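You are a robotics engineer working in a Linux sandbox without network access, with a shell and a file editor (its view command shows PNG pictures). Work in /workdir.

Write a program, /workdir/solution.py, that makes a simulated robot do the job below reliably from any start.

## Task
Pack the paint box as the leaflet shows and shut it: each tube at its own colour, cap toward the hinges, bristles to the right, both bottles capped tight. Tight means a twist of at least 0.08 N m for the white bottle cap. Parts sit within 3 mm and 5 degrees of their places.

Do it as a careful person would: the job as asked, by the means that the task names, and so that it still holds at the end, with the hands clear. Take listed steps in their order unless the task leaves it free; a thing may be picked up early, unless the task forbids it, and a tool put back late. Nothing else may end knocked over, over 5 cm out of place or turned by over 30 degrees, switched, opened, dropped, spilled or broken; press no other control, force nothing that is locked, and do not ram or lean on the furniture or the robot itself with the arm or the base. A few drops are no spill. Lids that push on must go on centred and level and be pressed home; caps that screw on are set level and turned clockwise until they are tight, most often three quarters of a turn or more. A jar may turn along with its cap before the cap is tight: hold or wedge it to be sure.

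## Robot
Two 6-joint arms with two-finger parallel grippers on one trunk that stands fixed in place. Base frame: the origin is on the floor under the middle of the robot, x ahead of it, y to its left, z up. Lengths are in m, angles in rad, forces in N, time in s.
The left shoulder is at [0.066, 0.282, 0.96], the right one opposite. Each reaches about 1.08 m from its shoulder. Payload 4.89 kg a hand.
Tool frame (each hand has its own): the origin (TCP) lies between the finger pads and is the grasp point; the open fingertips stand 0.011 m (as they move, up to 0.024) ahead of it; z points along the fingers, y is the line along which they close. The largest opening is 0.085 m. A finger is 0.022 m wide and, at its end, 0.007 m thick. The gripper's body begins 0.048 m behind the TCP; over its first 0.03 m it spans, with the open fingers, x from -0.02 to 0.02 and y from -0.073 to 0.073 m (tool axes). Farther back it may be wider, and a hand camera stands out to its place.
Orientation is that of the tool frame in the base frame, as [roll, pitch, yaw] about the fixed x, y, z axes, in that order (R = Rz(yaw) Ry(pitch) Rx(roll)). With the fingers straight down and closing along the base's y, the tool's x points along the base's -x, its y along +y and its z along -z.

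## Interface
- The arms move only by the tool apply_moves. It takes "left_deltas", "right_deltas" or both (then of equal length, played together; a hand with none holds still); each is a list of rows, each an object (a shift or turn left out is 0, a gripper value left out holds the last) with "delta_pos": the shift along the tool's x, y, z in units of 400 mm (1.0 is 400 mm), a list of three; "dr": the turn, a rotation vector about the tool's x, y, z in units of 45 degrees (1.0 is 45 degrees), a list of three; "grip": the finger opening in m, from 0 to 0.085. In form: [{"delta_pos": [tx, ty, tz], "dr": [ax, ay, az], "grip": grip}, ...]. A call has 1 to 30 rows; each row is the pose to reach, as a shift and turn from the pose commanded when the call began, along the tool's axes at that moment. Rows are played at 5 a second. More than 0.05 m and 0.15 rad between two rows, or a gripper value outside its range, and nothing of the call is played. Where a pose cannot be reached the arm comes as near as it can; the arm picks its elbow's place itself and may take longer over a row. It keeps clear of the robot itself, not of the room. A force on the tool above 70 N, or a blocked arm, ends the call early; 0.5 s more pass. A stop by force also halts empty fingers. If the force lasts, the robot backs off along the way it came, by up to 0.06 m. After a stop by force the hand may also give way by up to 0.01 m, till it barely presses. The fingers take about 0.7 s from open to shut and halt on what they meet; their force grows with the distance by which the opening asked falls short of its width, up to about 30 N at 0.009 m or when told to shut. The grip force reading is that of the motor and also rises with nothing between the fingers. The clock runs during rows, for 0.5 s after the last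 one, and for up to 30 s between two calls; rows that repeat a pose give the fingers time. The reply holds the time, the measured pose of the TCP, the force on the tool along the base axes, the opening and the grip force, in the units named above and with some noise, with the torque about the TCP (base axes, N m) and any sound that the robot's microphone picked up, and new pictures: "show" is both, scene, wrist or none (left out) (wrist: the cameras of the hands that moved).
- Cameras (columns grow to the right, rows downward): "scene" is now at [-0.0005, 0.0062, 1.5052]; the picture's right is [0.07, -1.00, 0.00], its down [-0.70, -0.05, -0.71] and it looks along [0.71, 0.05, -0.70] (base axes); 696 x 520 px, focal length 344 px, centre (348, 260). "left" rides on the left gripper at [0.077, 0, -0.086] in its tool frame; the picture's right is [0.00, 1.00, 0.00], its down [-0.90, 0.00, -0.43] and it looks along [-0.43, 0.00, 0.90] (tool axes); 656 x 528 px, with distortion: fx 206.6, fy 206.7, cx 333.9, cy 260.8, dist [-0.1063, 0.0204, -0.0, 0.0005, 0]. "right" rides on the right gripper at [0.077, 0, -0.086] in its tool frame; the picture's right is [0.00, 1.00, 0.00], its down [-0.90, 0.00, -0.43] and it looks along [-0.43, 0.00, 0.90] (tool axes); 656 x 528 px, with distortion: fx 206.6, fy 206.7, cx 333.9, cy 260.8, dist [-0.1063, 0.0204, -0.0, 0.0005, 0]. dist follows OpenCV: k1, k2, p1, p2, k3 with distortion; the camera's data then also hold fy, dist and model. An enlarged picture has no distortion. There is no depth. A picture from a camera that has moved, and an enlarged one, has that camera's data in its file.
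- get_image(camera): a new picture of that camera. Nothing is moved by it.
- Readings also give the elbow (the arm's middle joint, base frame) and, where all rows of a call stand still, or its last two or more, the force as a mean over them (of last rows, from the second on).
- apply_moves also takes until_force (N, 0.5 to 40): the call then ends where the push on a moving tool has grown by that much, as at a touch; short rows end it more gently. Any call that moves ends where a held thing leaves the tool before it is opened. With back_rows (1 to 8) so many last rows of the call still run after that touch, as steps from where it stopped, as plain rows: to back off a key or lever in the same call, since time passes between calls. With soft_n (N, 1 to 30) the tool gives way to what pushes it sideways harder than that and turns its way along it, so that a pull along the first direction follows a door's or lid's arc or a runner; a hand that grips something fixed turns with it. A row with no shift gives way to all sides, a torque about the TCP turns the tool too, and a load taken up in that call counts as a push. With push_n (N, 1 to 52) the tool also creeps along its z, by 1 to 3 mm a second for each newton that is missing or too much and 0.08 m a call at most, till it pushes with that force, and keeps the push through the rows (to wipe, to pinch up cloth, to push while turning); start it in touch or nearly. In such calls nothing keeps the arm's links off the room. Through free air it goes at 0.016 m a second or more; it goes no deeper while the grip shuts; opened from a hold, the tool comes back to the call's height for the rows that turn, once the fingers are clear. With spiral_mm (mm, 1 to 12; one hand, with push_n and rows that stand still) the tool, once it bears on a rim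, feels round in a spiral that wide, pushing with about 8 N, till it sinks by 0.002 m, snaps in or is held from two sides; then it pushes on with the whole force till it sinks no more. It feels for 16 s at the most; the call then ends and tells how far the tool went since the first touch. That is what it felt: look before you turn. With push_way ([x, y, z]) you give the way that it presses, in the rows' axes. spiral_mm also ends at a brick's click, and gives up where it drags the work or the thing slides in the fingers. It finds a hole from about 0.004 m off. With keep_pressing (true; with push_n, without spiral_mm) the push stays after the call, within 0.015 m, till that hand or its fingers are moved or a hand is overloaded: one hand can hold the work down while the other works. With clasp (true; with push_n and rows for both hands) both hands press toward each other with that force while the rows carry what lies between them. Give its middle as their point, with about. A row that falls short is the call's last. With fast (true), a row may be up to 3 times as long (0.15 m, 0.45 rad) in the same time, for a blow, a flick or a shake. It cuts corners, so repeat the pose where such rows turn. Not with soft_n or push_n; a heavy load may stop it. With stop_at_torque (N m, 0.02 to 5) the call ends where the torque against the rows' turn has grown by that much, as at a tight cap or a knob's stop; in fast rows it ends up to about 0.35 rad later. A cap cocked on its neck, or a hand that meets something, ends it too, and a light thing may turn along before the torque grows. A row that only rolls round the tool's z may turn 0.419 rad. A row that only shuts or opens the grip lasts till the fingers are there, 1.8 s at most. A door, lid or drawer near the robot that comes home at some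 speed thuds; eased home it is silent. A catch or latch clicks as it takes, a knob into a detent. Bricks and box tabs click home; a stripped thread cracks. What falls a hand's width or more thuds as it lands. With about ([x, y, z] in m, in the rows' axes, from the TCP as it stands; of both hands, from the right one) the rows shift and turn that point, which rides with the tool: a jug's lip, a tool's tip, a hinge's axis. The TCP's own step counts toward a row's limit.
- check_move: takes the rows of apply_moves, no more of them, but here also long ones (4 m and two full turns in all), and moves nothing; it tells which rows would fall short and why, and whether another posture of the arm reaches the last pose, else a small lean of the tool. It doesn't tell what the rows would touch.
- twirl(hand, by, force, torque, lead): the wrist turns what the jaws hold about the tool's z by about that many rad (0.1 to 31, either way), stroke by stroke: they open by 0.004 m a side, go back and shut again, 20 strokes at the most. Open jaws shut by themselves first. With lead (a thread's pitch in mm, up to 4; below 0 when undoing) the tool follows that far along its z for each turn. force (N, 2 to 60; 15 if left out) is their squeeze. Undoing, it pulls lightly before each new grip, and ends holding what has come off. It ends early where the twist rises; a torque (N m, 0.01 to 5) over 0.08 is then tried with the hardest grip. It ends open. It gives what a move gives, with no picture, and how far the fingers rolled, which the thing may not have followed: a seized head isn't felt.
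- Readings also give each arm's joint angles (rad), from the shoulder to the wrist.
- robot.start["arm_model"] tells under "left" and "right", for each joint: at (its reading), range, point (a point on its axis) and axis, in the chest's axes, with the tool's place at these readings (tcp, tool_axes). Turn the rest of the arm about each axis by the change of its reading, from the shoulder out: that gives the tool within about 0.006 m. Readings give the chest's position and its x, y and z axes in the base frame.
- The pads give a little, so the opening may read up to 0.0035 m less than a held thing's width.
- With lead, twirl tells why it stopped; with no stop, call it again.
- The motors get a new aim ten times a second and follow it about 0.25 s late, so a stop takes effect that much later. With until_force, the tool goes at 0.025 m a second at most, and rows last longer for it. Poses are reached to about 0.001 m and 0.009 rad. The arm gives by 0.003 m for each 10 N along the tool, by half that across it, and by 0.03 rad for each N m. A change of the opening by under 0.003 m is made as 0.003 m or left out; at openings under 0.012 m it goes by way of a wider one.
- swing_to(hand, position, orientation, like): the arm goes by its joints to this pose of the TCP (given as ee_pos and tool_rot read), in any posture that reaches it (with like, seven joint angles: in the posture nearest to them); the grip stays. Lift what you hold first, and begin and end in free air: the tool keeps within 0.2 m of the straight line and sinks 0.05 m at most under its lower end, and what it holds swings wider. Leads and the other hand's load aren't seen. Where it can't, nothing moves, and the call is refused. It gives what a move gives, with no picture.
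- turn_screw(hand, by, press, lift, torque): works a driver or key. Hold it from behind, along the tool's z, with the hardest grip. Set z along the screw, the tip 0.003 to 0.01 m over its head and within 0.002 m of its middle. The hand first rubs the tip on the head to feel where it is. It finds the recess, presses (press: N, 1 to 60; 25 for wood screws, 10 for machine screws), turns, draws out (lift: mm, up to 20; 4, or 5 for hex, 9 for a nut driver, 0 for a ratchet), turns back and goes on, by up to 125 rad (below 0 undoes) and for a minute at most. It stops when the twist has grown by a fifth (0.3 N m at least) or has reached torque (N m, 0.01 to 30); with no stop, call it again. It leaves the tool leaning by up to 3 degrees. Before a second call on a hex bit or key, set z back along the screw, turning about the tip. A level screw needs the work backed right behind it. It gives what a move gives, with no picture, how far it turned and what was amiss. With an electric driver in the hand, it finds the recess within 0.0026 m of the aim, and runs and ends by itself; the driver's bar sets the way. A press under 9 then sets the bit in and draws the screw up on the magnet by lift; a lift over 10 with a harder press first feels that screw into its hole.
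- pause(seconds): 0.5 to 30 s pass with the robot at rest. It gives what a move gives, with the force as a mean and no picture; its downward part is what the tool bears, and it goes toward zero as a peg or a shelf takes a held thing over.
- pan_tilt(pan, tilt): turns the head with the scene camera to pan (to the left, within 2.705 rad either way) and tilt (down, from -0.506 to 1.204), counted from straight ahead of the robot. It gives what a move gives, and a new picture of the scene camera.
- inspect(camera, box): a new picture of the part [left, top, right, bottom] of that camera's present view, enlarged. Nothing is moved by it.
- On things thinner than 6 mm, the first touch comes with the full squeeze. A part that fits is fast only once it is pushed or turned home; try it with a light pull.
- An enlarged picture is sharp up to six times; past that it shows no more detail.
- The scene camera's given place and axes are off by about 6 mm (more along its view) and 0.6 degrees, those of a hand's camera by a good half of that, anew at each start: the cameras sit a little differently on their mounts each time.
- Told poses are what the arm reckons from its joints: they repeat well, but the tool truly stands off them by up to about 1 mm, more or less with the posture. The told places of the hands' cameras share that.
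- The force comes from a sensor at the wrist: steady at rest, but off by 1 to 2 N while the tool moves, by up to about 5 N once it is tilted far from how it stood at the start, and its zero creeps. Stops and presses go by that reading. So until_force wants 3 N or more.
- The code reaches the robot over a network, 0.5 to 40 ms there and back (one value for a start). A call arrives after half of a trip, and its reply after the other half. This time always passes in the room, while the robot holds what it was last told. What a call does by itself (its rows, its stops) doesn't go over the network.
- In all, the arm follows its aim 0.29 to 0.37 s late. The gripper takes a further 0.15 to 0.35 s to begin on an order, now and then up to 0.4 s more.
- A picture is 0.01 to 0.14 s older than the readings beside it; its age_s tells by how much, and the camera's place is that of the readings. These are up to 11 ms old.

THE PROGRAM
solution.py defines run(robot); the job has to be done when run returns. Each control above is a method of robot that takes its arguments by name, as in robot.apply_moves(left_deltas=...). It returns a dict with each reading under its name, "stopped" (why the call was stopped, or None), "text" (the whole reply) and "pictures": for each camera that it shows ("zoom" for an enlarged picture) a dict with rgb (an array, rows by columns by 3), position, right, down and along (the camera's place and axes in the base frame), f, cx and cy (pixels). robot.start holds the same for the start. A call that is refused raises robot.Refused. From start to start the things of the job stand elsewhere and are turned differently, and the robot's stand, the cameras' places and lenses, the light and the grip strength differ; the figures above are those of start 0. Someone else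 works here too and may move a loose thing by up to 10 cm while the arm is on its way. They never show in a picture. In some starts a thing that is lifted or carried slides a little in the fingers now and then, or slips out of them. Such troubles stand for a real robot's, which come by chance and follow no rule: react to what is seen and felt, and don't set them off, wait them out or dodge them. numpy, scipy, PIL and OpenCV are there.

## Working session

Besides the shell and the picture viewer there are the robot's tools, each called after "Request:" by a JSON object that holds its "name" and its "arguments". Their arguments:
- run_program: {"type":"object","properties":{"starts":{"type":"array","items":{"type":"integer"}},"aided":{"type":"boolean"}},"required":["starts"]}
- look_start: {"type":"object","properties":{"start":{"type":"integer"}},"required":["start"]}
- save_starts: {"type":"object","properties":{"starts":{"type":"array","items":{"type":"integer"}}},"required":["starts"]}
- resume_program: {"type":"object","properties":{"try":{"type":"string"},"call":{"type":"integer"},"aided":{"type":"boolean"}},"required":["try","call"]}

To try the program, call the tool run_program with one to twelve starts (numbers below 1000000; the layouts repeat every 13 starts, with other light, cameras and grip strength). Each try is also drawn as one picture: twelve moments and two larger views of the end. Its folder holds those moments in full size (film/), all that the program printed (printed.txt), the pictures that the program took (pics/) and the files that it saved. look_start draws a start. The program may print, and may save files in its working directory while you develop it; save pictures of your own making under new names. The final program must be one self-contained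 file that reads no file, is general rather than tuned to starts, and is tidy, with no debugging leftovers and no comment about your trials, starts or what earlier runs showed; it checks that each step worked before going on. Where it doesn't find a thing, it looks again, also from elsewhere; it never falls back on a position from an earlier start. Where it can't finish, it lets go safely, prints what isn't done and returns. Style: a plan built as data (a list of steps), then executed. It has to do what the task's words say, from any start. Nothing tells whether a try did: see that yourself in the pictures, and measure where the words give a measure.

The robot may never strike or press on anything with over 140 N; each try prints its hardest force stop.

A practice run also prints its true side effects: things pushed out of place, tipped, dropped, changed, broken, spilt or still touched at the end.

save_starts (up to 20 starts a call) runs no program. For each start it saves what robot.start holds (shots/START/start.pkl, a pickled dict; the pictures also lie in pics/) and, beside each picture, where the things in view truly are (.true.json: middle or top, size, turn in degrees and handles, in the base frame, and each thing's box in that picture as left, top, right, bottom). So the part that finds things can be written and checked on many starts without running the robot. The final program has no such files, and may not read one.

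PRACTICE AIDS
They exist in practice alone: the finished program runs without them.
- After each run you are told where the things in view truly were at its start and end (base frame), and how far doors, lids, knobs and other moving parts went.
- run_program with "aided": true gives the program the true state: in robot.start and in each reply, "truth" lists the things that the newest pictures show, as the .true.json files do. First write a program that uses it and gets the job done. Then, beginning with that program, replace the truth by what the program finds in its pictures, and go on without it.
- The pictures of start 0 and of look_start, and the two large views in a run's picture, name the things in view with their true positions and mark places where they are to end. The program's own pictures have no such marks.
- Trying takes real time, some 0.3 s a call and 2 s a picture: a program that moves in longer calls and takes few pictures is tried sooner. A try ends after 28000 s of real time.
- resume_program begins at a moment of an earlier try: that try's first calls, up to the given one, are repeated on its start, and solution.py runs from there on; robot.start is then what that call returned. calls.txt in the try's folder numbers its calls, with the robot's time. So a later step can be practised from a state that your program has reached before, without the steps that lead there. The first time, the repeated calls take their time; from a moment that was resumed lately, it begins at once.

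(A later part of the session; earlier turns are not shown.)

```bash
cd /workdir && cat src/75_closing.py src/80_plan.py src/50_arm.py
```

```text
# ---------------------------------------------------------------------------------- the box, the caps and the lid

BOX_GRIP = tool_pose((0.130, SOCKET_ROW * MM, 0.0105), 90 * DEG)
BOX_PIVOT, BOX_HOME, BOX_BACKS = -0.03, 0.015, (0.072, 0.06, 0.05)
CAP_GRIP = tool_pose((0, 0, tip_ahead(0.025) - 4.5 * MM), 90 * DEG)
CAP_LOOSE, CAP_TIGHT, CAP_TORQUE = 57, 52, 0.14


def lag_of_box(arm, block_width, way):
    """How the box lags behind the hand that turns it one way, told by how far it has prised the fingers apart."""
    angles, pivot = np.arange(25) * DEG, shift(*BOX_GRIP[:3, 3])
    twist = np.interp(arm.width, (block_width + 0.022 * np.sin(angles)) / np.cos(angles), angles)
    return pivot @ turn('z', -way * twist) @ inv(pivot)


class Packer(Handler):
    """The robot at the bench, with all that the job asks of it."""

    def find_everything(self):
        self.persist(lambda: any(part.pose is not None for part in self.scene.parts), self.survey, 3, 'the things are not in sight')

    def carrier(self, boxes):
        """An arm and its grip that can slide the box through these poses, or None."""
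        scene, boxes = self.scene, np.array([self.scene.box, *boxes])
        for lean, arm, way in itertools.product(sorted(range(-12, 13, 2), key=abs), self.rig.arms, (0, np.pi)):
            grip = BOX_GRIP @ turn('y', lean * DEG) @ shift(z=-tip_ahead(0.06)) @ turn('z', way)
            spare, rolls, _ = arm.linkage.solve(boxes @ grip)
            if spare.min() > 0.008 and np.abs(np.diff(rolls)).max() < 1 and all(
                    links_room(arm, box @ grip, [(BENCH, scene.bench)] + scene.case(box), PARKING[arm.other.name]) > 0 for box in boxes):
                return arm, grip
        return None

    def slide_box(self, boxes):
        """Take the box by the block of its sockets and slide it through these poses."""
        scene = self.scene
        if not self.carrier(boxes):
            raise Trouble('there is no way to slide the box')
        arm, grip = self.carrier(boxes)
        self.travel(arm, shift(z=HOVER) @ scene.box @ grip, 0.068)
        if not scene.refit_box([arm.look(apply(scene.box, [(0.06, -0.1, 0.04), (0.16, 0.05, 0.04), (0.16, -0.1, 0)]))]):
            return self.look_round()
        arm.steer(shift(z=0.035) @ scene.box @ grip, 0.7 * MM)
        if arm.feel(scene.box @ grip) > 2 * MM:
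            raise Trouble('the fingers met something on their way to the box')
        arm.jaws(0.0)
        scene.move_box(levelled(scene.box, MAT_TOP))
        block_width, way = arm.width, np.sign(heading(inv(boxes[0]) @ boxes[:2][-1]))
        for box in boxes + boxes[-1:]:
            stopped = arm.play(arm.path(box @ inv(scene.box) @ arm.aim, step=0.008, swing=0.06))
            scene.move_box(levelled(arm.pose @ inv(grip) @ lag_of_box(arm, block_width, way), MAT_TOP))
            if stopped or gap(arm.aim, scene.box @ grip)[1] > 28 * DEG:
                break
        arm.play(arm.path(scene.box @ grip, swing=0.06))
        arm.jaws(0.068)
        arm.move(shift(z=HOVER) @ arm.aim)
        if not scene.refit_box(self.look_about(scene.box[:3, 3])):
            self.look_round()

    def box_at(self, y, angle=0.0):
        """The box's pose on the middle line of the mat, turned by an angle from how it stands."""
        return pose(apply(self.scene.bench, (0, y, 0))) @ turn('z', heading(self.scene.box) + angle)

    def turn_box(self):
        """Clear one thing out of the box's way, or if nothing is in it, slide the box up to a quarter of the way round."""
        scene, ways = self.scene, []
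        for part in scene.parts:
            if part.pose is None and part.searches < 3:
                return self.look_for(part)
        angle = heading(inv(scene.box) @ scene.bench)
        for sweep in (angle, angle - np.sign(angle) * 2 * np.pi):
            boxes = [self.box_at(np.interp(abs(sweep - part), (15 * DEG, 50 * DEG), (BOX_HOME, BOX_PIVOT)), part)
                     for part in np.linspace(0, sweep, 2 + int(abs(sweep) / (6 * DEG)))]
            stage = boxes[:len(boxes) // 2 + 1] if abs(sweep) > 120 * DEG else boxes
            if abs(sweep) < 215 * DEG and self.carrier(stage):
                swept = [thing for box in boxes for thing in scene.case(box)]
                blockers = [part for part in scene.parts if self.holder(part) or part.pose is not None
                            and not scene.in_box(part.pose) and room(part.shape, part.pose, swept) < 5 * MM]
                ways.append((sorted(blockers, key=lambda part: not self.holder(part)), swept, stage))
        if not ways:
            raise Trouble('there is no way to turn the box')
        blockers, swept, stage = min(ways, key=lambda way: len(way[0]))
        if not blockers:
            return self.slide_box(stage)
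        spots = Route(scene, self.rig.arms, blockers[0]).free_spots(swept)
        goals = [Station(spot.pose, spot.cost, final=True) for spot in spots]
        backs = [self.box_at(y) for y in BOX_BACKS if y > (inv(scene.bench) @ scene.box)[1, 3] + 0.012 and self.carrier([self.box_at(y)])]
        if backs and not Route(scene, self.rig.arms, blockers[0], goals).holds():
            self.slide_box(backs[:1])
        else:
            self.advance(blockers[0], goals)

    def face_box(self):
        def facing():
            return abs(heading(inv(self.scene.bench) @ self.scene.box)) < 25 * DEG

        self.persist(facing, self.turn_box, 24, 'the box does not face the robot')

    def tighten(self, cap, seat):
        """Turn a cap that sits on its bottle until the twist is there; tells whether it went down and is tight."""
        scene = self.scene
        arm = max(self.rig.arms, key=lambda arm: arm.spare(scene.box @ seat.pose @ CAP_GRIP))
        self.travel(arm, shift(z=HOVER) @ scene.box @ seat.pose @ CAP_GRIP, 0.035)
        scene.refit_box([arm.look(cap.corners(), 0.03)])
        tool = levelled(scene.box @ seat.pose, cap.pose[2, 3]) @ CAP_GRIP
        arm.steer(shift(z=0.014) @ tool)
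        if arm.feel(tool, step=0.003) > 2 * MM:
            raise Trouble('the fingers met something on their way to the cap')
        reply = arm.twirl(by=14, torque=CAP_TORQUE, lead=2.5)
        cap.pose = levelled(cap.pose, min(cap.pose[2, 3], arm.pose[2, 3] - CAP_GRIP[2, 3]))
        arm.jaws(0.035)
        arm.move(shift(z=HOVER) @ arm.aim)
        self.sight(arm, cap, shift(z=HOVER) @ tool, 0.035)
        return 'rose to the torque' in reply['text']

    def screw_on(self, cap, x):
        loose, tight = Seat((x, SOCKET_ROW, CAP_LOOSE), 6, askew=10 * DEG), Seat((x, SOCKET_ROW, CAP_TIGHT), 0)
        halfway, twists = Seat((x, SOCKET_ROW, (CAP_LOOSE + CAP_TIGHT) / 2), 0, askew=10 * DEG), [False]

        def attempt():
            if not any(self.is_seated(cap, seat) for seat in (halfway, tight)):
                self.pack(cap, loose)
            twists.append(self.tighten(cap, loose))

        self.persist(lambda: twists[-1] and self.is_seated(cap, tight), attempt, 4, 'the cap is not tight')

    def at_tab(self, angle):
        """The tool's pose when its fingertips pinch the sides of the lid's tab, with the lid so far open."""
        box = self.scene.box
        pivot = apply(box @ hinged(angle), (0, -0.2165, 0.01425))
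        return tool_pose(pivot, heading(box) + np.pi / 2, box[:2, 0] * 45 * DEG) @ shift(z=4 * MM - tip_ahead(0.04))

    def look_at_lid(self, arm):
        self.travel(arm, self.at_tab(self.scene.lid) @ shift(z=-0.06), 0.06)
        lid = self.scene.box @ hinged(self.scene.lid)
        self.scene.refit_lid([arm.look(apply(lid, [(-0.08, -0.22, 0.03), (0.08, -0.22, -0.03), (0, -0.1, 0)]))])

    def lower_lid(self):
        """Lead the lid down by its tab."""
        scene = self.scene
        arc = np.array([self.at_tab(angle) for angle in np.linspace(scene.lid, 0, 10)])
        arm = max(self.rig.arms, key=lambda arm: arm.spare(arc).min())
        self.look_at_lid(arm)
        arm.steer(self.at_tab(scene.lid) @ shift(z=-0.02), 0.7 * MM)
        arm.feel(self.at_tab(scene.lid), 5)
        arm.jaws(0.034)
        if arm.width > 0.037:
            steps = np.r_[np.arange(scene.lid, 6 * DEG, -2.5 * DEG), np.arange(min(scene.lid, 6 * DEG), 0, -0.5 * DEG)]
            arm.play([self.at_tab(angle) for angle in steps[steps > 2 * DEG]])
            arm.play([self.at_tab(angle) for angle in steps[steps <= 2 * DEG]] + [self.at_tab(0)], until_force=6)
            scene.lid = min(steps, key=lambda angle: gap(self.at_tab(angle), arm.pose)[0], default=0.0)
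        arm.jaws(0.06)
        arm.move(arm.aim @ shift(z=-0.06))
        self.look_at_lid(arm)

    def shut_lid(self):
        self.persist(lambda: self.scene.lid < 1.2 * DEG, self.lower_lid, 3, 'the lid is not shut')

    def stand_back(self):
        """Put down what the hands hold and take them clear of the bench."""
        for arm in self.rig.arms:
            self.persist(lambda: not arm.held, lambda: self.give_up(arm.held), 3, f'the {arm.name} hand is not empty')
        for arm in self.rig.arms:
            self.persist(lambda: gap(arm.aim, PARKING[arm.name])[0] < 0.02, lambda: self.park(arm), 3, f'the {arm.name} hand is not clear')


# ---------------------------------------------------------------------------------- the job

def plan(scene):
    """The leaflet's steps, each as its words, the skill that does it and that skill's arguments."""
    tube_releases = [(x, 0, z) for x in (0, -1, 1) for z in (2.6, 3.5, 5)]
    return [
        ('find the box and the parts', Packer.find_everything),
        ('turn the box to face the robot', Packer.face_box),
        *[(f'lay the {tube.name} in its slot', Packer.pack, tube, Seat((x, 46.3, 12.3), 6, RESTING_TUBE, tube_releases))
          for tube, x in zip(scene.tubes.values(), SLOTS)],
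        ('lay the keeper bar over the tubes', Packer.pack, scene.bar, Seat((0, BAR_NOTCH, 29.3), 15.7)),
        ('slide the divider in', Packer.pack, scene.divider, Seat((DIVIDER_GROOVE, SOCKET_ROW, 21), 32)),
        ('stand the dipper in its socket', Packer.pack, scene.dipper, Seat((SOCKETS[0], SOCKET_ROW, 21), 12)),
        *[('stand a bottle in its socket', Packer.pack, bottle, Seat((x, SOCKET_ROW, 31), 12))
          for bottle, x in zip(scene.bottles, SOCKETS[1:])],
        *[('screw a cap on tight', Packer.screw_on, cap, x) for cap, x in zip(scene.caps, SOCKETS[1:])],
        *[('lay a brush in the racks', Packer.pack, brush, Seat((-74, y, 30.3), 8, releases=[(0, 0, z) for z in (0.5, 3, 5, 7, 8)]))
          for brush, y in zip(scene.brushes, NOTCHES)],
        ('shut the lid', Packer.shut_lid),
    ]


def run(robot):
    packer = Packer(robot)
    steps = plan(packer.scene)
    try:
        while steps:
            _, skill, *arguments = steps[0]
            skill(packer, *arguments)
            steps.pop(0)
    except Trouble as trouble:
        print(f'Stopped, as {trouble}. Not done:', '; '.join(words for words, *_ in steps))
    try:
        packer.stand_back()
    except Trouble as trouble:
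        print(f'Could not stand back, as {trouble}.')


# ---------------------------------------------------------------------------------- moving an arm

class Trouble(Exception):
    """A step did not go as it should."""


class Rig:
    """The robot with its newest readings."""

    def __init__(self, robot):
        self.robot, self.state, self.lenses = robot, dict(robot.start), robot.start['pictures']
        self.arms = self.left, self.right = Arm(self, 'left'), Arm(self, 'right')
        self.left.other, self.right.other = self.right, self.left

    def call(self, control, **arguments):
        try:
            reply = getattr(self.robot, control)(**arguments)
        except self.robot.Refused as refusal:
            raise Trouble(f'{control} was refused: {refusal}') from refusal
        self.state.update(reply)
        return reply


class Arm:
    def __init__(self, rig, name):
        self.rig, self.name = rig, name
        self.linkage = Linkage(rig.state['arm_model'][name], np.array(rig.state['chest position']))
        self.aim, self.mount = self.pose, MOUNT
        self.other = self.held = self.in_hand = self.held_width = None
        self.mishaps = 0

    def read(self, what):
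        return np.array(self.rig.state[f'{self.name}_{what}'])

    @property
    def pose(self):
        return pose(self.read('ee_pos'), Rotation.from_euler('xyz', self.read('tool_rot')).as_matrix())

    @property
    def width(self):
        return float(self.read('gripper_width'))

    @property
    def squeeze(self):
        return float(self.read('gripper_force'))

    def hand(self):
        return hand_shape(round(self.width / MM)), self.pose

    def spare(self, T):
        return self.linkage.solve(T)[0]

    def between(self, A, B, step=0.045, swing=0.135):
        """Poses from A to B, round the way that the wrist's range allows."""
        (yaw_a, lean_a), (yaw_b, lean_b) = yaw_and_lean(A), yaw_and_lean(B)
        change = (yaw_b - yaw_a + np.pi) % (2 * np.pi) - np.pi
        rolls = self.linkage.solve(np.array([A, B]))[1]
        change += 2 * np.pi * np.round((rolls[0] - rolls[1] - change) / (2 * np.pi))
        angle = np.hypot(change, np.linalg.norm(lean_b - lean_a)) * (1 + 0.3 * np.linalg.norm([lean_a, lean_b], axis=1).max())
        count = int(np.ceil(max(gap(A, B)[0] / step, angle / swing, 1)))
        return [tool_pose(A[:3, 3] + (B[:3, 3] - A[:3, 3]) * part, yaw_a + change * part, lean_a + (lean_b - lean_a) * part)
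                for part in np.arange(1, count + 1) / count]

    def path(self, *poses, **limits):
        return [T for A, B in zip((self.aim,) + poses, poses) for T in self.between(A, B, **limits) + [B]]

    def rows(self, poses, grip=None):
        rows = []
        for T in poses:
            six = six_of(inv(self.aim) @ T)
            rows.append({'delta_pos': (six[:3] / 0.4).tolist(), 'dr': (six[3:] / (45 * DEG)).tolist()})
            if grip is not None:
                rows[-1]['grip'] = float(np.clip(grip, 0, OPEN))
        return rows

    def play(self, poses, grip=None, **options):
        """Run through poses; returns why the arm stopped early, or None."""
        poses = list(poses)
        while poses:
            count = next((i for i, T in enumerate(poses[:30]) if gap(self.aim, T)[1] > 2.9), 30)
            part, poses = poses[:count], poses[count:]
            reply = self.rig.call('apply_moves', **{self.name + '_deltas': self.rows(part, grip)}, **options)
            if reply['stopped'] or gap(part[-1], self.pose)[0] > 0.012:
                self.aim = self.pose
                return reply['stopped'] or 'fell short'
            self.aim = part[-1]
        return None

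    def move(self, *poses, grip=None, **options):
        """Go through poses in free air and come to rest."""
        stopped = self.play(self.path(*poses), grip, **options)
        if stopped:
            raise Trouble(f'the {self.name} arm was stopped: {stopped}')

    def steer(self, T, within=0.25 * MM):
        """Go to a pose close by and correct for the joints' friction."""
        self.move(T)
        for _ in range(3):
            off, askew = gap(self.pose, T)
            if max(off, 0.1 * askew) < within:
                break
            self.move(self.aim @ inv(self.pose) @ T)
        self.aim = T

    def feel(self, T, force=4, step=0.005):
        """Go slowly to a pose, or until something is touched; tells how far short of it the tool is."""
        way = unit((T - self.aim)[:3, 3])
        self.play(self.path(T, step=step), until_force=force)
        return (T - self.pose)[:3, 3] @ way

    def press(self, T, force):
        """Shift sideways to over or under a pose, while pushing straight down."""
        level = pose((*T[:2, 3], self.aim[2, 3]), T[:3, :3])
        rows = self.rows(self.path(level, step=max(MM, gap(self.aim, level)[0] / 24)) + [level] * 2)
        self.rig.call('apply_moves', **{self.name + '_deltas': rows}, push_n=force, push_way=(-UP @ self.aim[:3, :3]).tolist())
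        self.aim = pose((*T[:2, 3], self.pose[2, 3]), T[:3, :3])

    def jaws(self, opening):
        self.play([self.aim] * 2, opening)

    def twirl(self, **settings):
        reply = self.rig.call('twirl', hand=self.name, **settings)
        self.aim = self.pose
        return reply

    def look(self, points, margin=0.01):
        """An enlarged picture that holds these points."""
        local = apply(inv(self.pose @ self.mount), points)
        flat = np.vstack([(local[:, :2] + side * margin) / np.maximum(local[:, 2:], 0.03) for side in (-1, 1)])
        flat[:, 1] = np.minimum(flat[:, 1], 0.62)
        lens, square = self.rig.lenses[self.name], np.sum(flat ** 2, axis=1, keepdims=True)
        size = np.array(lens['rgb'].shape[1::-1])
        pixels = flat * (1 + lens['dist'][0] * square + lens['dist'][1] * square ** 2) * lens['f'] + (lens['cx'], lens['cy'])
        low, high = np.clip([pixels.min(0), pixels.max(0)], 0, size)
        half = np.clip(np.max((high - low) / size), 1 / 6, 1) * size / 2
        middle = np.clip((low + high) / 2, half, size - half)
        box = np.round(np.r_[middle - half, middle + half]).astype(int).tolist()
        picture, tool = self.rig.call('inspect', camera=self.name, box=box)['pictures']['zoom'], self.pose
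        view = View(picture, tool @ self.mount, [(finger_screen(round(self.width / MM)), tool), self.other.hand()])
        view.tool, view.opening = tool, round(self.width / MM, 1)
        return view
```

```bash
cd /workdir && cat src/55_scene.py src/25_shapes.py
```

```text
# ---------------------------------------------------------------------------------- what is where

# How far a pose may be off, along and about three axes, before it is fitted to pictures.
ANYHOW = [6 * MM, 6 * MM, 6 * MM, 15 * DEG, 15 * DEG, 10 * DEG]
RESTING = [3 * MM, 3 * MM, 1.5 * MM, 2 * DEG, 2 * DEG, 5 * DEG]
LYING = [3 * MM, 3 * MM, 0.25 * MM, 0.05 * DEG, 0.05 * DEG, 5 * DEG]
FLAT = [3 * MM, 3 * MM, 1 * MM, 0.03 * DEG, 0.03 * DEG, 1 * DEG]
GRIPPED = [1 * MM, 1 * MM, 0.25 * MM, 0.3 * DEG, 0.1 * DEG, 0.3 * DEG]
SLID = [8 * MM, 1 * MM, 8 * MM, 0.5 * DEG, 15 * DEG, 0.5 * DEG]
HINGED = [0.05 * MM, 0.05 * MM, 0.05 * MM, 10 * DEG, 0.01 * DEG, 0.01 * DEG]
SEEN = 0.36


class Part:
    def __init__(self, kind, paint='paint'):
        self.kind, self.shape, self.paint = kind, kind.shape, paint
        self.pose, self.last_seen, self.searches, self.tried = None, None, 0, []
        self.name = kind.name if paint == 'paint' else f'{paint} {kind.name}'

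    def corners(self, T=None):
        return apply(self.pose if T is None else T, self.shape.corners)

    def failures(self, tool):
        """How often a try at this part with about this pose of the tool has gone wrong."""
        return sum(np.all(np.less(gap(tool, T), (0.008, 8 * DEG))) for T in self.tried)

    def lose(self):
        self.pose, self.last_seen = None, self.pose


class Scene:
    """The poses of the bench, the box and the parts, as last seen."""

    def __init__(self):
        self.bench = self.box = None
        self.lid, self.grey, self.mirages = 95 * DEG, MAT_GREY, []
        self.tubes = {paint: Part(TUBE, paint) for paint in PAINTS}
        self.bottles, self.caps, self.brushes = ([Part(kind) for _ in range(count)]
                                                 for kind, count in ((BOTTLE, 2), (CAP, 2), (BRUSH, 3)))
        self.bar, self.divider, self.dipper = Part(BAR), Part(DIVIDER), Part(DIPPER)
        self.parts = [*self.tubes.values(), *self.bottles, *self.brushes, *self.caps, self.bar, self.divider, self.dipper]

    def case(self, box=None):
        box = self.box if box is None else box
        return [(BOX.shape, box), (LID, box @ hinged(self.lid))]

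    def loose(self, *but):
        return [(part.shape, part.pose) for part in self.parts if part.pose is not None and part not in but]

    def things(self, *but):
        return [(BENCH, self.bench)] + self.case() + self.loose(*but)

    def within(self, frame, places, half, middle=(0, 0)):
        """Which places lie over a rectangle of a frame."""
        return np.all(np.abs((places[..., :2] - frame[:2, 3]) @ frame[:2, :2] - middle) < half, axis=-1)

    def in_box(self, T):
        return self.within(self.box, T[:3, 3], (0.16, 0.102)) and T[2, 3] < MAT_TOP + 0.065

    def move_box(self, box):
        """The box is now here, and so is what lies in it."""
        for part in self.parts:
            if part.pose is not None and self.in_box(part.pose):
                part.pose = box @ inv(self.box) @ part.pose
        self.box = box

    def find_bench(self, views):
        """Find the mat, and take its grey as the measure of all colours."""
        found = Chart(views, *TABLE_CORNERS, 5 * MM, self.grey).search(MAT, TABLE_TOP, 1)
        if not found:
            raise Trouble('the mat is not in sight')
        T = found[0][1]
        self.bench = levelled(fit(views, MAT.shape, T @ turn('z', np.pi * (T[1, 0] > 0)), FLAT, 10 * MM), MAT_TOP)
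        seen = np.vstack([surface_tints(view, MAT.shape, self.bench)[0] for view in views])
        self.grey = np.median(seen[likeness(seen - MAT_GREY, 'mat') > 0.3], axis=0) - np.float32(TINTS['mat'])

    def find_box(self, views):
        found = Chart(views, *TABLE_CORNERS, 5 * MM, self.grey).search(BOX, MAT_TOP, 3)
        if not found:
            raise Trouble('the box is not in sight')
        boxes = [fit(views, BOX.shape, T, FLAT, 8 * MM) for _, T in found]
        self.move_box(levelled(max(boxes, key=lambda T: grade(views, BOX.shape, T, self.grey)), MAT_TOP))

    def refit_box(self, views):
        """Follow the box by a small shift; tells whether it was still there."""
        def fitted(T):
            T = fit(views, BOX.shape, T, FLAT, 3 * MM)
            return support(views, BOX.shape, T), T

        views, level = [view.among(self.case()[1:] + self.loose()) for view in views], levelled(self.box, MAT_TOP)
        mark, box = fitted(level)
        if mark < 0.55:
            mark, box = max((mark, box), fitted(likeliest(views, BOX.shape, level, level, BOX_SPANS)), key=lambda pair: pair[0])
        if mark > 0.4:
            self.move_box(box)
        return mark > 0.4

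    def refit_lid(self, views):
        lid = fit(views, LID, self.box @ hinged(self.lid), HINGED, 8 * MM, self.box[:3, :3])
        self.lid = -six_of(inv(self.box) @ lid)[3]

    def squared(self, kind, T):
        """The pose of a round thing or a brush, spun about its axis so that its y lies level or along the bench."""
        if kind is BRUSH:
            return T @ turn('x', np.arctan2(-T[2, 1], T[2, 2]))
        if not kind.round:
            return T
        y = np.cross(UP, T[:3, 2]) if np.hypot(*T[:2, 2]) > 0.1 else np.cross(T[:3, 2], self.bench[:3, 0])
        return pose(T[:3, 3], np.stack([np.cross(unit(y), T[:3, 2]), unit(y), T[:3, 2]], axis=1))

    def laid(self, kind, T):
        """The pose nearest to T at which a thing lies flat, and on the mat or the table if it is close to one."""
        T = self.squared(kind, T)
        resting, twin = max(((lie, twin) for lie, _ in kind.lies for twin in kind.twins),
                            key=lambda pair: pair[0][2, :3] @ (T @ pair[1])[2, :3])
        foot = T @ twin @ inv(resting)
        height = min((MAT_TOP, TABLE_TOP), key=lambda level: abs(level - foot[2, 3]))
        height = height if abs(height - foot[2, 3]) < 4 * MM else foot[2, 3]
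        flat = levelled(foot, height) @ resting
        return pose((*T[:2, 3], flat[2, 3]), flat[:3, :3])

    def grade(self, views, part, T, known=()):
        return grade(views, part.shape, T, self.grey, part.paint, known)

    def clear_views(self, views, part):
        return [view.among(self.case() + self.loose(part) + [(FIXTURES, self.bench)]) for view in views]

    def nearby(self, views, part, T, doubt):
        """The pose of a part that is within a few mm of T."""
        T = likeliest(views, part.shape, T, pose(T[:3, 3]), [8 * MM, 8 * MM, 0, 0, 0, 5 * DEG * (not part.kind.round)])
        return fit(views, part.shape, T, doubt, 1.5 * MM)

    def settled(self, views, part, T):
        """The grade and pose of a part that is about at T. It lies flat unless the views speak against that."""
        def best_fit(T):
            fits = [self.nearby(views, part, self.laid(part.kind, T), LYING), fit(views, part.shape, T, ANYHOW, 4 * MM),
                    fit(views, part.shape, self.nearby(views, part, T, RESTING), ANYHOW, 2 * MM)]
            return fits[np.argmax([self.grade(views, part, U) * trust for U, trust in zip(fits, (1, 0.86, 0.86))])]

        views = self.clear_views(views, part)
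        T = best_fit(T)
        if part.kind is DIPPER or part.kind is CAP and not self.in_box(T):
            T = max((T, best_fit(T @ OVERTURNED)), key=lambda U: explained(views, part.shape, U))
        return self.grade(views, part, T), self.squared(part.kind, T)

    def chart(self, views, low, high, *but):
        """A map of a piece of the table, without what is known to be there already."""
        chart = Chart(views, low, high, 2 * MM, self.grey)
        chart.blank_out(self.case() + self.loose(*but) + [(BACKDROP, self.bench)])
        return chart

    def candidates(self, chart, part, count=1):
        """Where things like this part seem to lie on the table, with their grades, the best first."""
        def on_mat(places):
            return self.within(self.bench, places, (0.445, 0.175))

        def on_table(places):
            return self.within(self.bench, places, (0.59, 0.35), (0, 0.095)) & ~self.within(self.bench, places, (0.42, 0.15))

        levels = [(MAT_TOP, on_mat), (TABLE_TOP, on_table)] + [(MAT_TOP + 0.012, on_mat)] * (part.kind is BRUSH)
        found = [pair for height, allowed in levels for pair in chart.search(part.kind, height, count + 10, allowed)]
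        found = sorted(found, key=lambda pair: -pair[0])[:2 * count + 14]
        return self.borne_out(chart.views, part, found + [(1.0, self.bench @ STAND)] * (part.kind is DIVIDER), RESTING)

    def best_way_round(self, views, part, T):
        """A round thing on its side looks much the same after a quarter turn; this tells which way it lies."""
        ways = [pose(T[:3, 3], turn('z', quarters * np.pi / 2)[:3, :3] @ T[:3, :3]) for quarters in range(4 if abs(T[2, 2]) < 0.5 else 1)]
        return max((self.nearby(views, part, way, LYING) for way in ways), key=lambda U: support(views, part.shape, U))

    def borne_out(self, views, part, found, doubt):
        """Fit and grade the poses that a search has found, and leave out those at which other things are."""
        views, graded, kept = self.clear_views(views, part), [], []
        others = self.case() + self.loose(part) + [(FIXTURES, self.bench), (MAT.shape, self.bench)]
        known = [outlines(view, others) for view in views]
        for score, T in found:
            T = self.best_way_round(views, part, T) if part.kind.round else T
            T = fit(views, part.shape, T, doubt, 3 * MM)
            flat = self.laid(part.kind, T)
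            T = flat if abs(flat[2, 3] - T[2, 3]) < 2 * MM and flat[2, :3] @ self.squared(part.kind, T)[2, :3] > np.cos(4 * DEG) else T
            trust = score ** 0.2 * (1 if self.within(self.bench, T[:3, 3], (0.445, 0.175)) else 0.8)
            trust *= 0.6 ** sum(kind is part.kind and gap(T, U)[0] < 0.015 for kind, U in self.mirages)
            trust *= 0.8 if part.kind.round and T[2, 2] < 0.5 else 1
            if any(room(part.shape, shift(z=up) @ T, self.things(part)[1:], 0, -2.5 * MM) > -2.5 * MM for up in (0, 2 * MM)):
                graded.append((self.grade(views, part, T, known), trust, self.squared(part.kind, T)))
        for mark, _, T in sorted(graded, key=lambda entry: -entry[0] * entry[1]):
            if room(part.shape, T, [(part.shape, U) for _, U in kept]) > 1 * MM:
                kept.append((mark, T))
        return kept

    def find_near(self, views, part, place):
        """Find a part that has fallen or been moved, on the table or on any level of the box."""
        chart = Chart(views, place[:2] - 0.14 - part.kind.radius, place[:2] + 0.14 + part.kind.radius, 2 * MM, self.grey)
        chart.blank_out([(BACKDROP, self.bench)])
        found = [pair for height in MAT_TOP + np.array([-12, 0, 6, 12, 18, 26, 34]) * MM
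                 for pair in chart.search(part.kind, height, 6)]
        known = [other.pose for other in self.parts if other.kind is part.kind and other.pose is not None]
        found = [(score, T) for score, T in found if all(gap(T, U)[0] > 0.008 for U in known)]
        graded = self.borne_out(views, part, sorted(found, key=lambda pair: -pair[0])[:30], ANYHOW)
        part.pose = next((T for mark, T in graded if mark > SEEN), None)

    def find_parts(self, views):
        """Find all parts whose places are not known, the plainest kinds first."""
        chart = self.chart(views, *TABLE_CORNERS)
        for kind in (TUBE, BOTTLE, BRUSH, CAP, BAR, DIVIDER, DIPPER):
            missing = [part for part in self.parts if part.kind is kind and part.pose is None]
            if not missing:
                continue
            poses = [T for mark, T in self.candidates(chart, Part(kind), len(missing))[:len(missing)] if mark > 0.2]
            if kind is TUBE and poses:
                paints = name_paints([self.paint_of(views, T) for T in poses], [part.paint for part in missing])
                missing = [self.tubes[paint] for paint in paints]
            for part, T in zip(missing, poses):
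                part.pose = T
            chart.blank_out([(kind.shape, T) for T in poses] + [(REST, self.bench)] * (kind is BRUSH))

    def paint_of(self, views, T):
        seen, names = map(np.concatenate, zip(*[surface_tints(view.among(self.case()), TUBE.shape, T) for view in views]))
        return np.median(seen[names == 'paint'], axis=0) - self.grey


# ---------------------------------------------------------------------------------- the things

def bevelled(half, bevel, colour):
    """A block about the origin with its edges taken off."""
    return Solid([np.array(signs) * (np.array(half) - bevel * (np.arange(3) != axis))
                  for signs in itertools.product((-1, 1), repeat=3) for axis in range(3)], colour)


def wall(axis, colour, outer, inner, ends, sides=24):
    """A hollow cylinder, as staves."""
    rings = [ring(axis, at, radius, sides=sides) for at in ends for radius in (outer, inner)]
    return [Solid([points[i + k - 1] for points in rings for k in (0, 1)], colour) for i in range(sides)]


SLOTS = -126.9 + 36.25 * np.arange(8)
BAR_NOTCH, DIVIDER_GROOVE, RACKS, NOTCHES = 13.2, 10.55, (-124.5, -67.7), (-28, -54, -80)
SOCKETS, SOCKET_ROW = (40.4, 83.7, 129.5), -54


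def box_shape():
    """The box without its lid: x runs to its right, y toward its hinges, z up from its underside."""
    solids = [block((-160, 160), (-102, 102), (0, 6), 'walnut'), block((-152, 152), (-14, -2), (6, 24), 'any')]
    for side in (-1, 1):
        ends = (side * 146, side * 152)
        solids += [block((-160, 160), (side * 94, side * 102), (0, 38), 'walnut'),
                   block((side * 152, side * 160), (-102, 102), (0, 38), 'walnut'),
                   block(ends, (BAR_NOTCH - 14.5, BAR_NOTCH + 14.5), (18, 22.3), 'beech')]
        solids += [block(ends, (BAR_NOTCH + s * 6.5, BAR_NOTCH + s * 14.5), (18, 33), 'beech') for s in (-1, 1)]
        solids += [block((DIVIDER_GROOVE + side * 2.45, DIVIDER_GROOVE + side * 6.95), ys, (6, 30), 'beech')
                   for ys in ((-22, -14), (-94, -86))]
    solids += [block((x - 1.4, x + 1.4), (-2, 94), (6, 13), 'beech') for x in -145 + 36.25 * np.arange(9)]
    teeth = np.r_[-14, [y + s * 5.3 for y in NOTCHES for s in (1, -1)], -94].reshape(-1, 2)
    for x in RACKS:
        solids += [block((x - 3.45, x + 3.45), ys, (6, top), 'beech')
                   for ys, top in [((-94, -14), 26)] + [(ys, 31) for ys in teeth]]
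    webs = np.r_[17.5, [x + s * 16.6 for x in SOCKETS for s in (-1, 1)], 152].reshape(-1, 2)
    solids += [block(xs, (-94, -14), (6, 18), 'beech') for xs in webs]
    solids += [block((17.5, 152), (SOCKET_ROW + s * 16.6, SOCKET_ROW + s * 40), (6, 18), 'beech') for s in (-1, 1)]
    rim = ring(2, 0, 16.7)[:, :2]
    for a, b in zip(rim, np.roll(rim, 1, axis=0)):
        corners = a, b, a * 16.8 / np.abs(a).max(), b * 16.8 / np.abs(b).max()
        solids.append(Solid([(x + SOCKETS[0], y + SOCKET_ROW, z) for x, y in corners for z in (6, 18)], 'beech'))
    return Shape(solids)


def hinged(angle):
    """The lid's pose on the box."""
    return shift(0, 0.1043, 0.038) @ turn('x', -angle)


def lid_shape():
    """The lid with its tab, from the middle of its hinges."""
    solids = [block((-160, 160), (-206.3, -2.3), (28, 34), 'walnut'), block((-20, 20), (-220.3, -206.3), (12.7, 15.8), 'any')]
    solids += [block((-160, 160), ys, (0.3, 34), 'walnut') for ys in ((-206.3, -198.3), (-10.3, -2.3))]
    return Shape(solids + [block(xs, (-206.3, -2.3), (0.3, 34), 'walnut') for xs in ((-160, -152), (152, 160))])


def tube_shape():
    """A paint tube, with its cap toward y."""
    def at(y):
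        part = (y + 41) / 68.1
        return y, 14.6 - 4.6 * part, 0.6 + 9.4 * part

    return Shape([block((-14.6, 14.6), (-43.9, -41), (-0.6, 0.6), 'any'), lathe(1, 'paint', at(-41), at(-23.1)),
                  lathe(1, 'label', at(-23.1), at(-9.8)), lathe(1, 'paint', at(-9.8), at(27.1)),
                  lathe(1, 'any', (27.1, 10), (32.1, 4.1)), lathe(1, 'black', (32.1, 6.3), (42.8, 5.7))], 1.5 * MM)


def bottle_shape():
    body = [(i * half, j * half, z) for half, z in ((15, -25), (16, -24), (16, 8.2), (13.1, 12.8))
            for i in (-1, 1) for j in (-1, 1)]
    return Shape([Solid(body, 'amber'), lathe(2, 'amber', (12.8, 8.1), (22.7, 8.1), (25, 6.1)),
                  lathe(2, 'white', (24, 6.1), (25.05, 6.1)), block((-12.1, 12.1), (-16.05, 16.05), (-10.5, 2.5), 'label'),
                  block((-16.05, 16.05), (-12.1, 12.1), (-10.5, 2.5), 'label')], 1.5 * MM)


def brush_shape():
    """A brush, with its bristles toward x."""
    return Shape([lathe(0, 'black', (-72.5, 2.1), (-54.6, 4.3), (14, 4.3)), lathe(0, 'any', (14, 4.3), (56.8, 5.6, 2.1)),
                  lathe(0, 'bristle', (56.8, 5.6, 2.1), (72.5, 6, 0.8))], 1.5 * MM)


def dipper_shape():
    return Shape(wall(2, 'steel', 16, 14.6, (-13, 15)) + [lathe(2, 'steel', (-15, 14), (-14.4, 15.4), (-13, 16))], 1.5 * MM)


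def cap_shape():
    return Shape(wall(2, 'white', 12.5, 9, (-7.1, 5)) + [lathe(2, 'white', (5, 12.5), (5.9, 12.5), (6.75, 12.15), (7.1, 11.3))], 1.5 * MM)


def bench_shape():
    """The table and what belongs on it or stands round it, from the middle of the mat's top."""
    solids = [block((-429, 429), (-159, 159), (-12, 0)), block((-610, 610), (-265, 520), (-60, -12)),
              block((-900, -628), (-900, 900), (-100, 900)), block((-520, -150), (210, 380), (-12, 265)),
              block((-105, 150), (185, 480), (-12, 25))]
    solids += [block((395 + side * 2.5, 395 + side * 11), (64.5, 104.5), (0, 10)) for side in (-1, 1)]
    solids += [block((x - 4, x + 4), (-137, -34), (0, 17)) for x in (255, 316)]
    return Shape(solids, spacing=5 * MM)


class Kind:
    """A sort of thing: its shape, how it can lie on a table, and the turns that leave it the same.

    Each lie is an orientation with the number of like headings in a full turn (0 if it is round).
    """

    def __init__(self, name, shape, lies, twins=(), grips=()):
        self.name, self.shape, self.grips = name, shape, grips
        self.twins = [np.eye(4), *twins]
        self.lies = [(shift(z=-apply(T, shape.corners)[:, 2].min()) @ T, fold) for T, fold in lies]
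        self.radius = np.linalg.norm(shape.corners, axis=1).max()
        self.round = lies[0][1] == 0
        self.axis = 2 if self.round else np.ptp(shape.corners, axis=0).argmax()


def from_the_side(width, length, depth, at=0):
    """Grips on a lying jar: across it, or by its two ends."""
    leans = range(-60, 61, 10)
    return [grip for way in (LEVEL, turn('z', np.pi)) for grip in
            pinch((0, 0, at), width, depth, ON_SIDE @ way, leans, cost=0.3)
            + pinch((0, 0, 0), length, depth, ON_SIDE @ ACROSS @ way, leans, cost=1)]


TABLE_TOP, MAT_TOP = 0.740, 0.752
TABLE_CORNERS = (0.48, -0.72), (1.16, 0.72)
LEVEL, ON_SIDE, OVERTURNED = np.eye(4), turn('y', 90 * DEG), turn('x', 180 * DEG)
ROLLED, ACROSS = turn('x', 90 * DEG), turn('z', 90 * DEG)
HALF_TURNS = [turn(axis, np.pi) for axis in 'xyz']
SPINS = [turn('z', k * 30 * DEG) for k in range(1, 12)]

BENCH, LID, STAND = bench_shape(), lid_shape(), shift(0.395, 0.0845, 0.015)
BACKDROP, FIXTURES, REST = Shape(BENCH.solids[3:5], spacing=1), Shape(BENCH.solids[5:]), Shape(BENCH.solids[7:])
MAT = Kind('mat', Shape([block((-429, 429), (-159, 159), (-12, 0), 'mat')], 4 * MM), [(LEVEL, 2)])
BOX = Kind('box', box_shape(), [(LEVEL, 1)])
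RESTING_TUBE = turn('x', 7.9 * DEG)
TUBE = Kind('tube', tube_shape(), [(RESTING_TUBE, 1)], HALF_TURNS[1:2], [
    grip for way in (90, -90) for depth, step, cost in ((4.5, 5, 0), (2, 10, 2)) for grip in pinch(
        (0, 25, 0), 21.5, depth, inv(RESTING_TUBE) @ turn('z', way * DEG), range(-50, 51, step), (0, -10, 10, -20, 20), cost)])
BAR = Kind('keeper bar', Shape([bevelled((151, 6, 7), 1.1, 'beech')]), [(LEVEL, 2), (ROLLED, 2)], HALF_TURNS, [
    *[grip for x, cost in ((-32, 0), (32, 1), (-80, 2), (80, 2)) for frame, width in ((LEVEL, 12), (ROLLED, 14)) for depth in (4.5, 3, 1.5)
      for grip in pinch((x, 0, 0), width, depth, frame, range(-30, 31, 10), cost=cost + 1.5 - depth / 3)],
    *[grip for frame, width in ((LEVEL, 13), (ROLLED, 14.5)) for up in (0, 1, 2)
      for grip in pinch((-32, 0, 0), width, 2.5, frame @ shift(z=up * MM), (0,), (-20, -17, -14, -7, 7, 14, 17, 20), 11 + up / 2)]])
DIVIDER = Kind('divider', Shape([bevelled((2, 39.5, 15), 0.8, 'beech')]), [(LEVEL, 2), (ON_SIDE, 2)], HALF_TURNS, [
    *pinch((0, 0, 6), 4, 6, ACROSS), *pinch((0, 24, 6), 4, 6, ACROSS, cost=1), *pinch((0, -24, 6), 4, 6, ACROSS, cost=1),
    *[grip for y in (-22, 22) for grip in pinch((0, y, 0), 30, 1.5, ON_SIDE @ ACROSS, (-10, 0, 10), cost=1)]])
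DIPPER = Kind('dipper', dipper_shape(), [(LEVEL, 0), (OVERTURNED, 0), (ON_SIDE, 1)], SPINS, [
    *pinch((0, 0, 7), 32, 7), *pinch((0, 0, -7), 32, 7, OVERTURNED), *from_the_side(32, 30, 7)])
BOTTLE = Kind('bottle', bottle_shape(), [(LEVEL, 4), (ON_SIDE, 1)], SPINS[2::3], [
    *pinch((0, 0, 0), 32, 8), *from_the_side(32, 50, 7, at=-6),
    *[grip for way in (0, 45) for grip in pinch((0, 0, 19), 16.2, 4.5, turn('z', way * DEG), range(-40, 41, 10), cost=1.5)]])
CAP = Kind('cap', cap_shape(), [(LEVEL, 0), (OVERTURNED, 0), (ON_SIDE, 1)], SPINS, [
    *pinch((0, 0, 0), 25, 5), *pinch((0, 0, 0), 25, 5, OVERTURNED), *from_the_side(25, 14.2, 5)])
BRUSH = Kind('brush', brush_shape(), [(LEVEL, 1)], HALF_TURNS[:1], [
    grip for way in (0, 180) for depth, cost in ((6, 0), (3, 0.7)) for grip in
    pinch((-16, 0, 0), 8.6, depth, turn('z', way * DEG), range(-50, 51, 10), (0, -12, 12, -24, 24), cost)])
```

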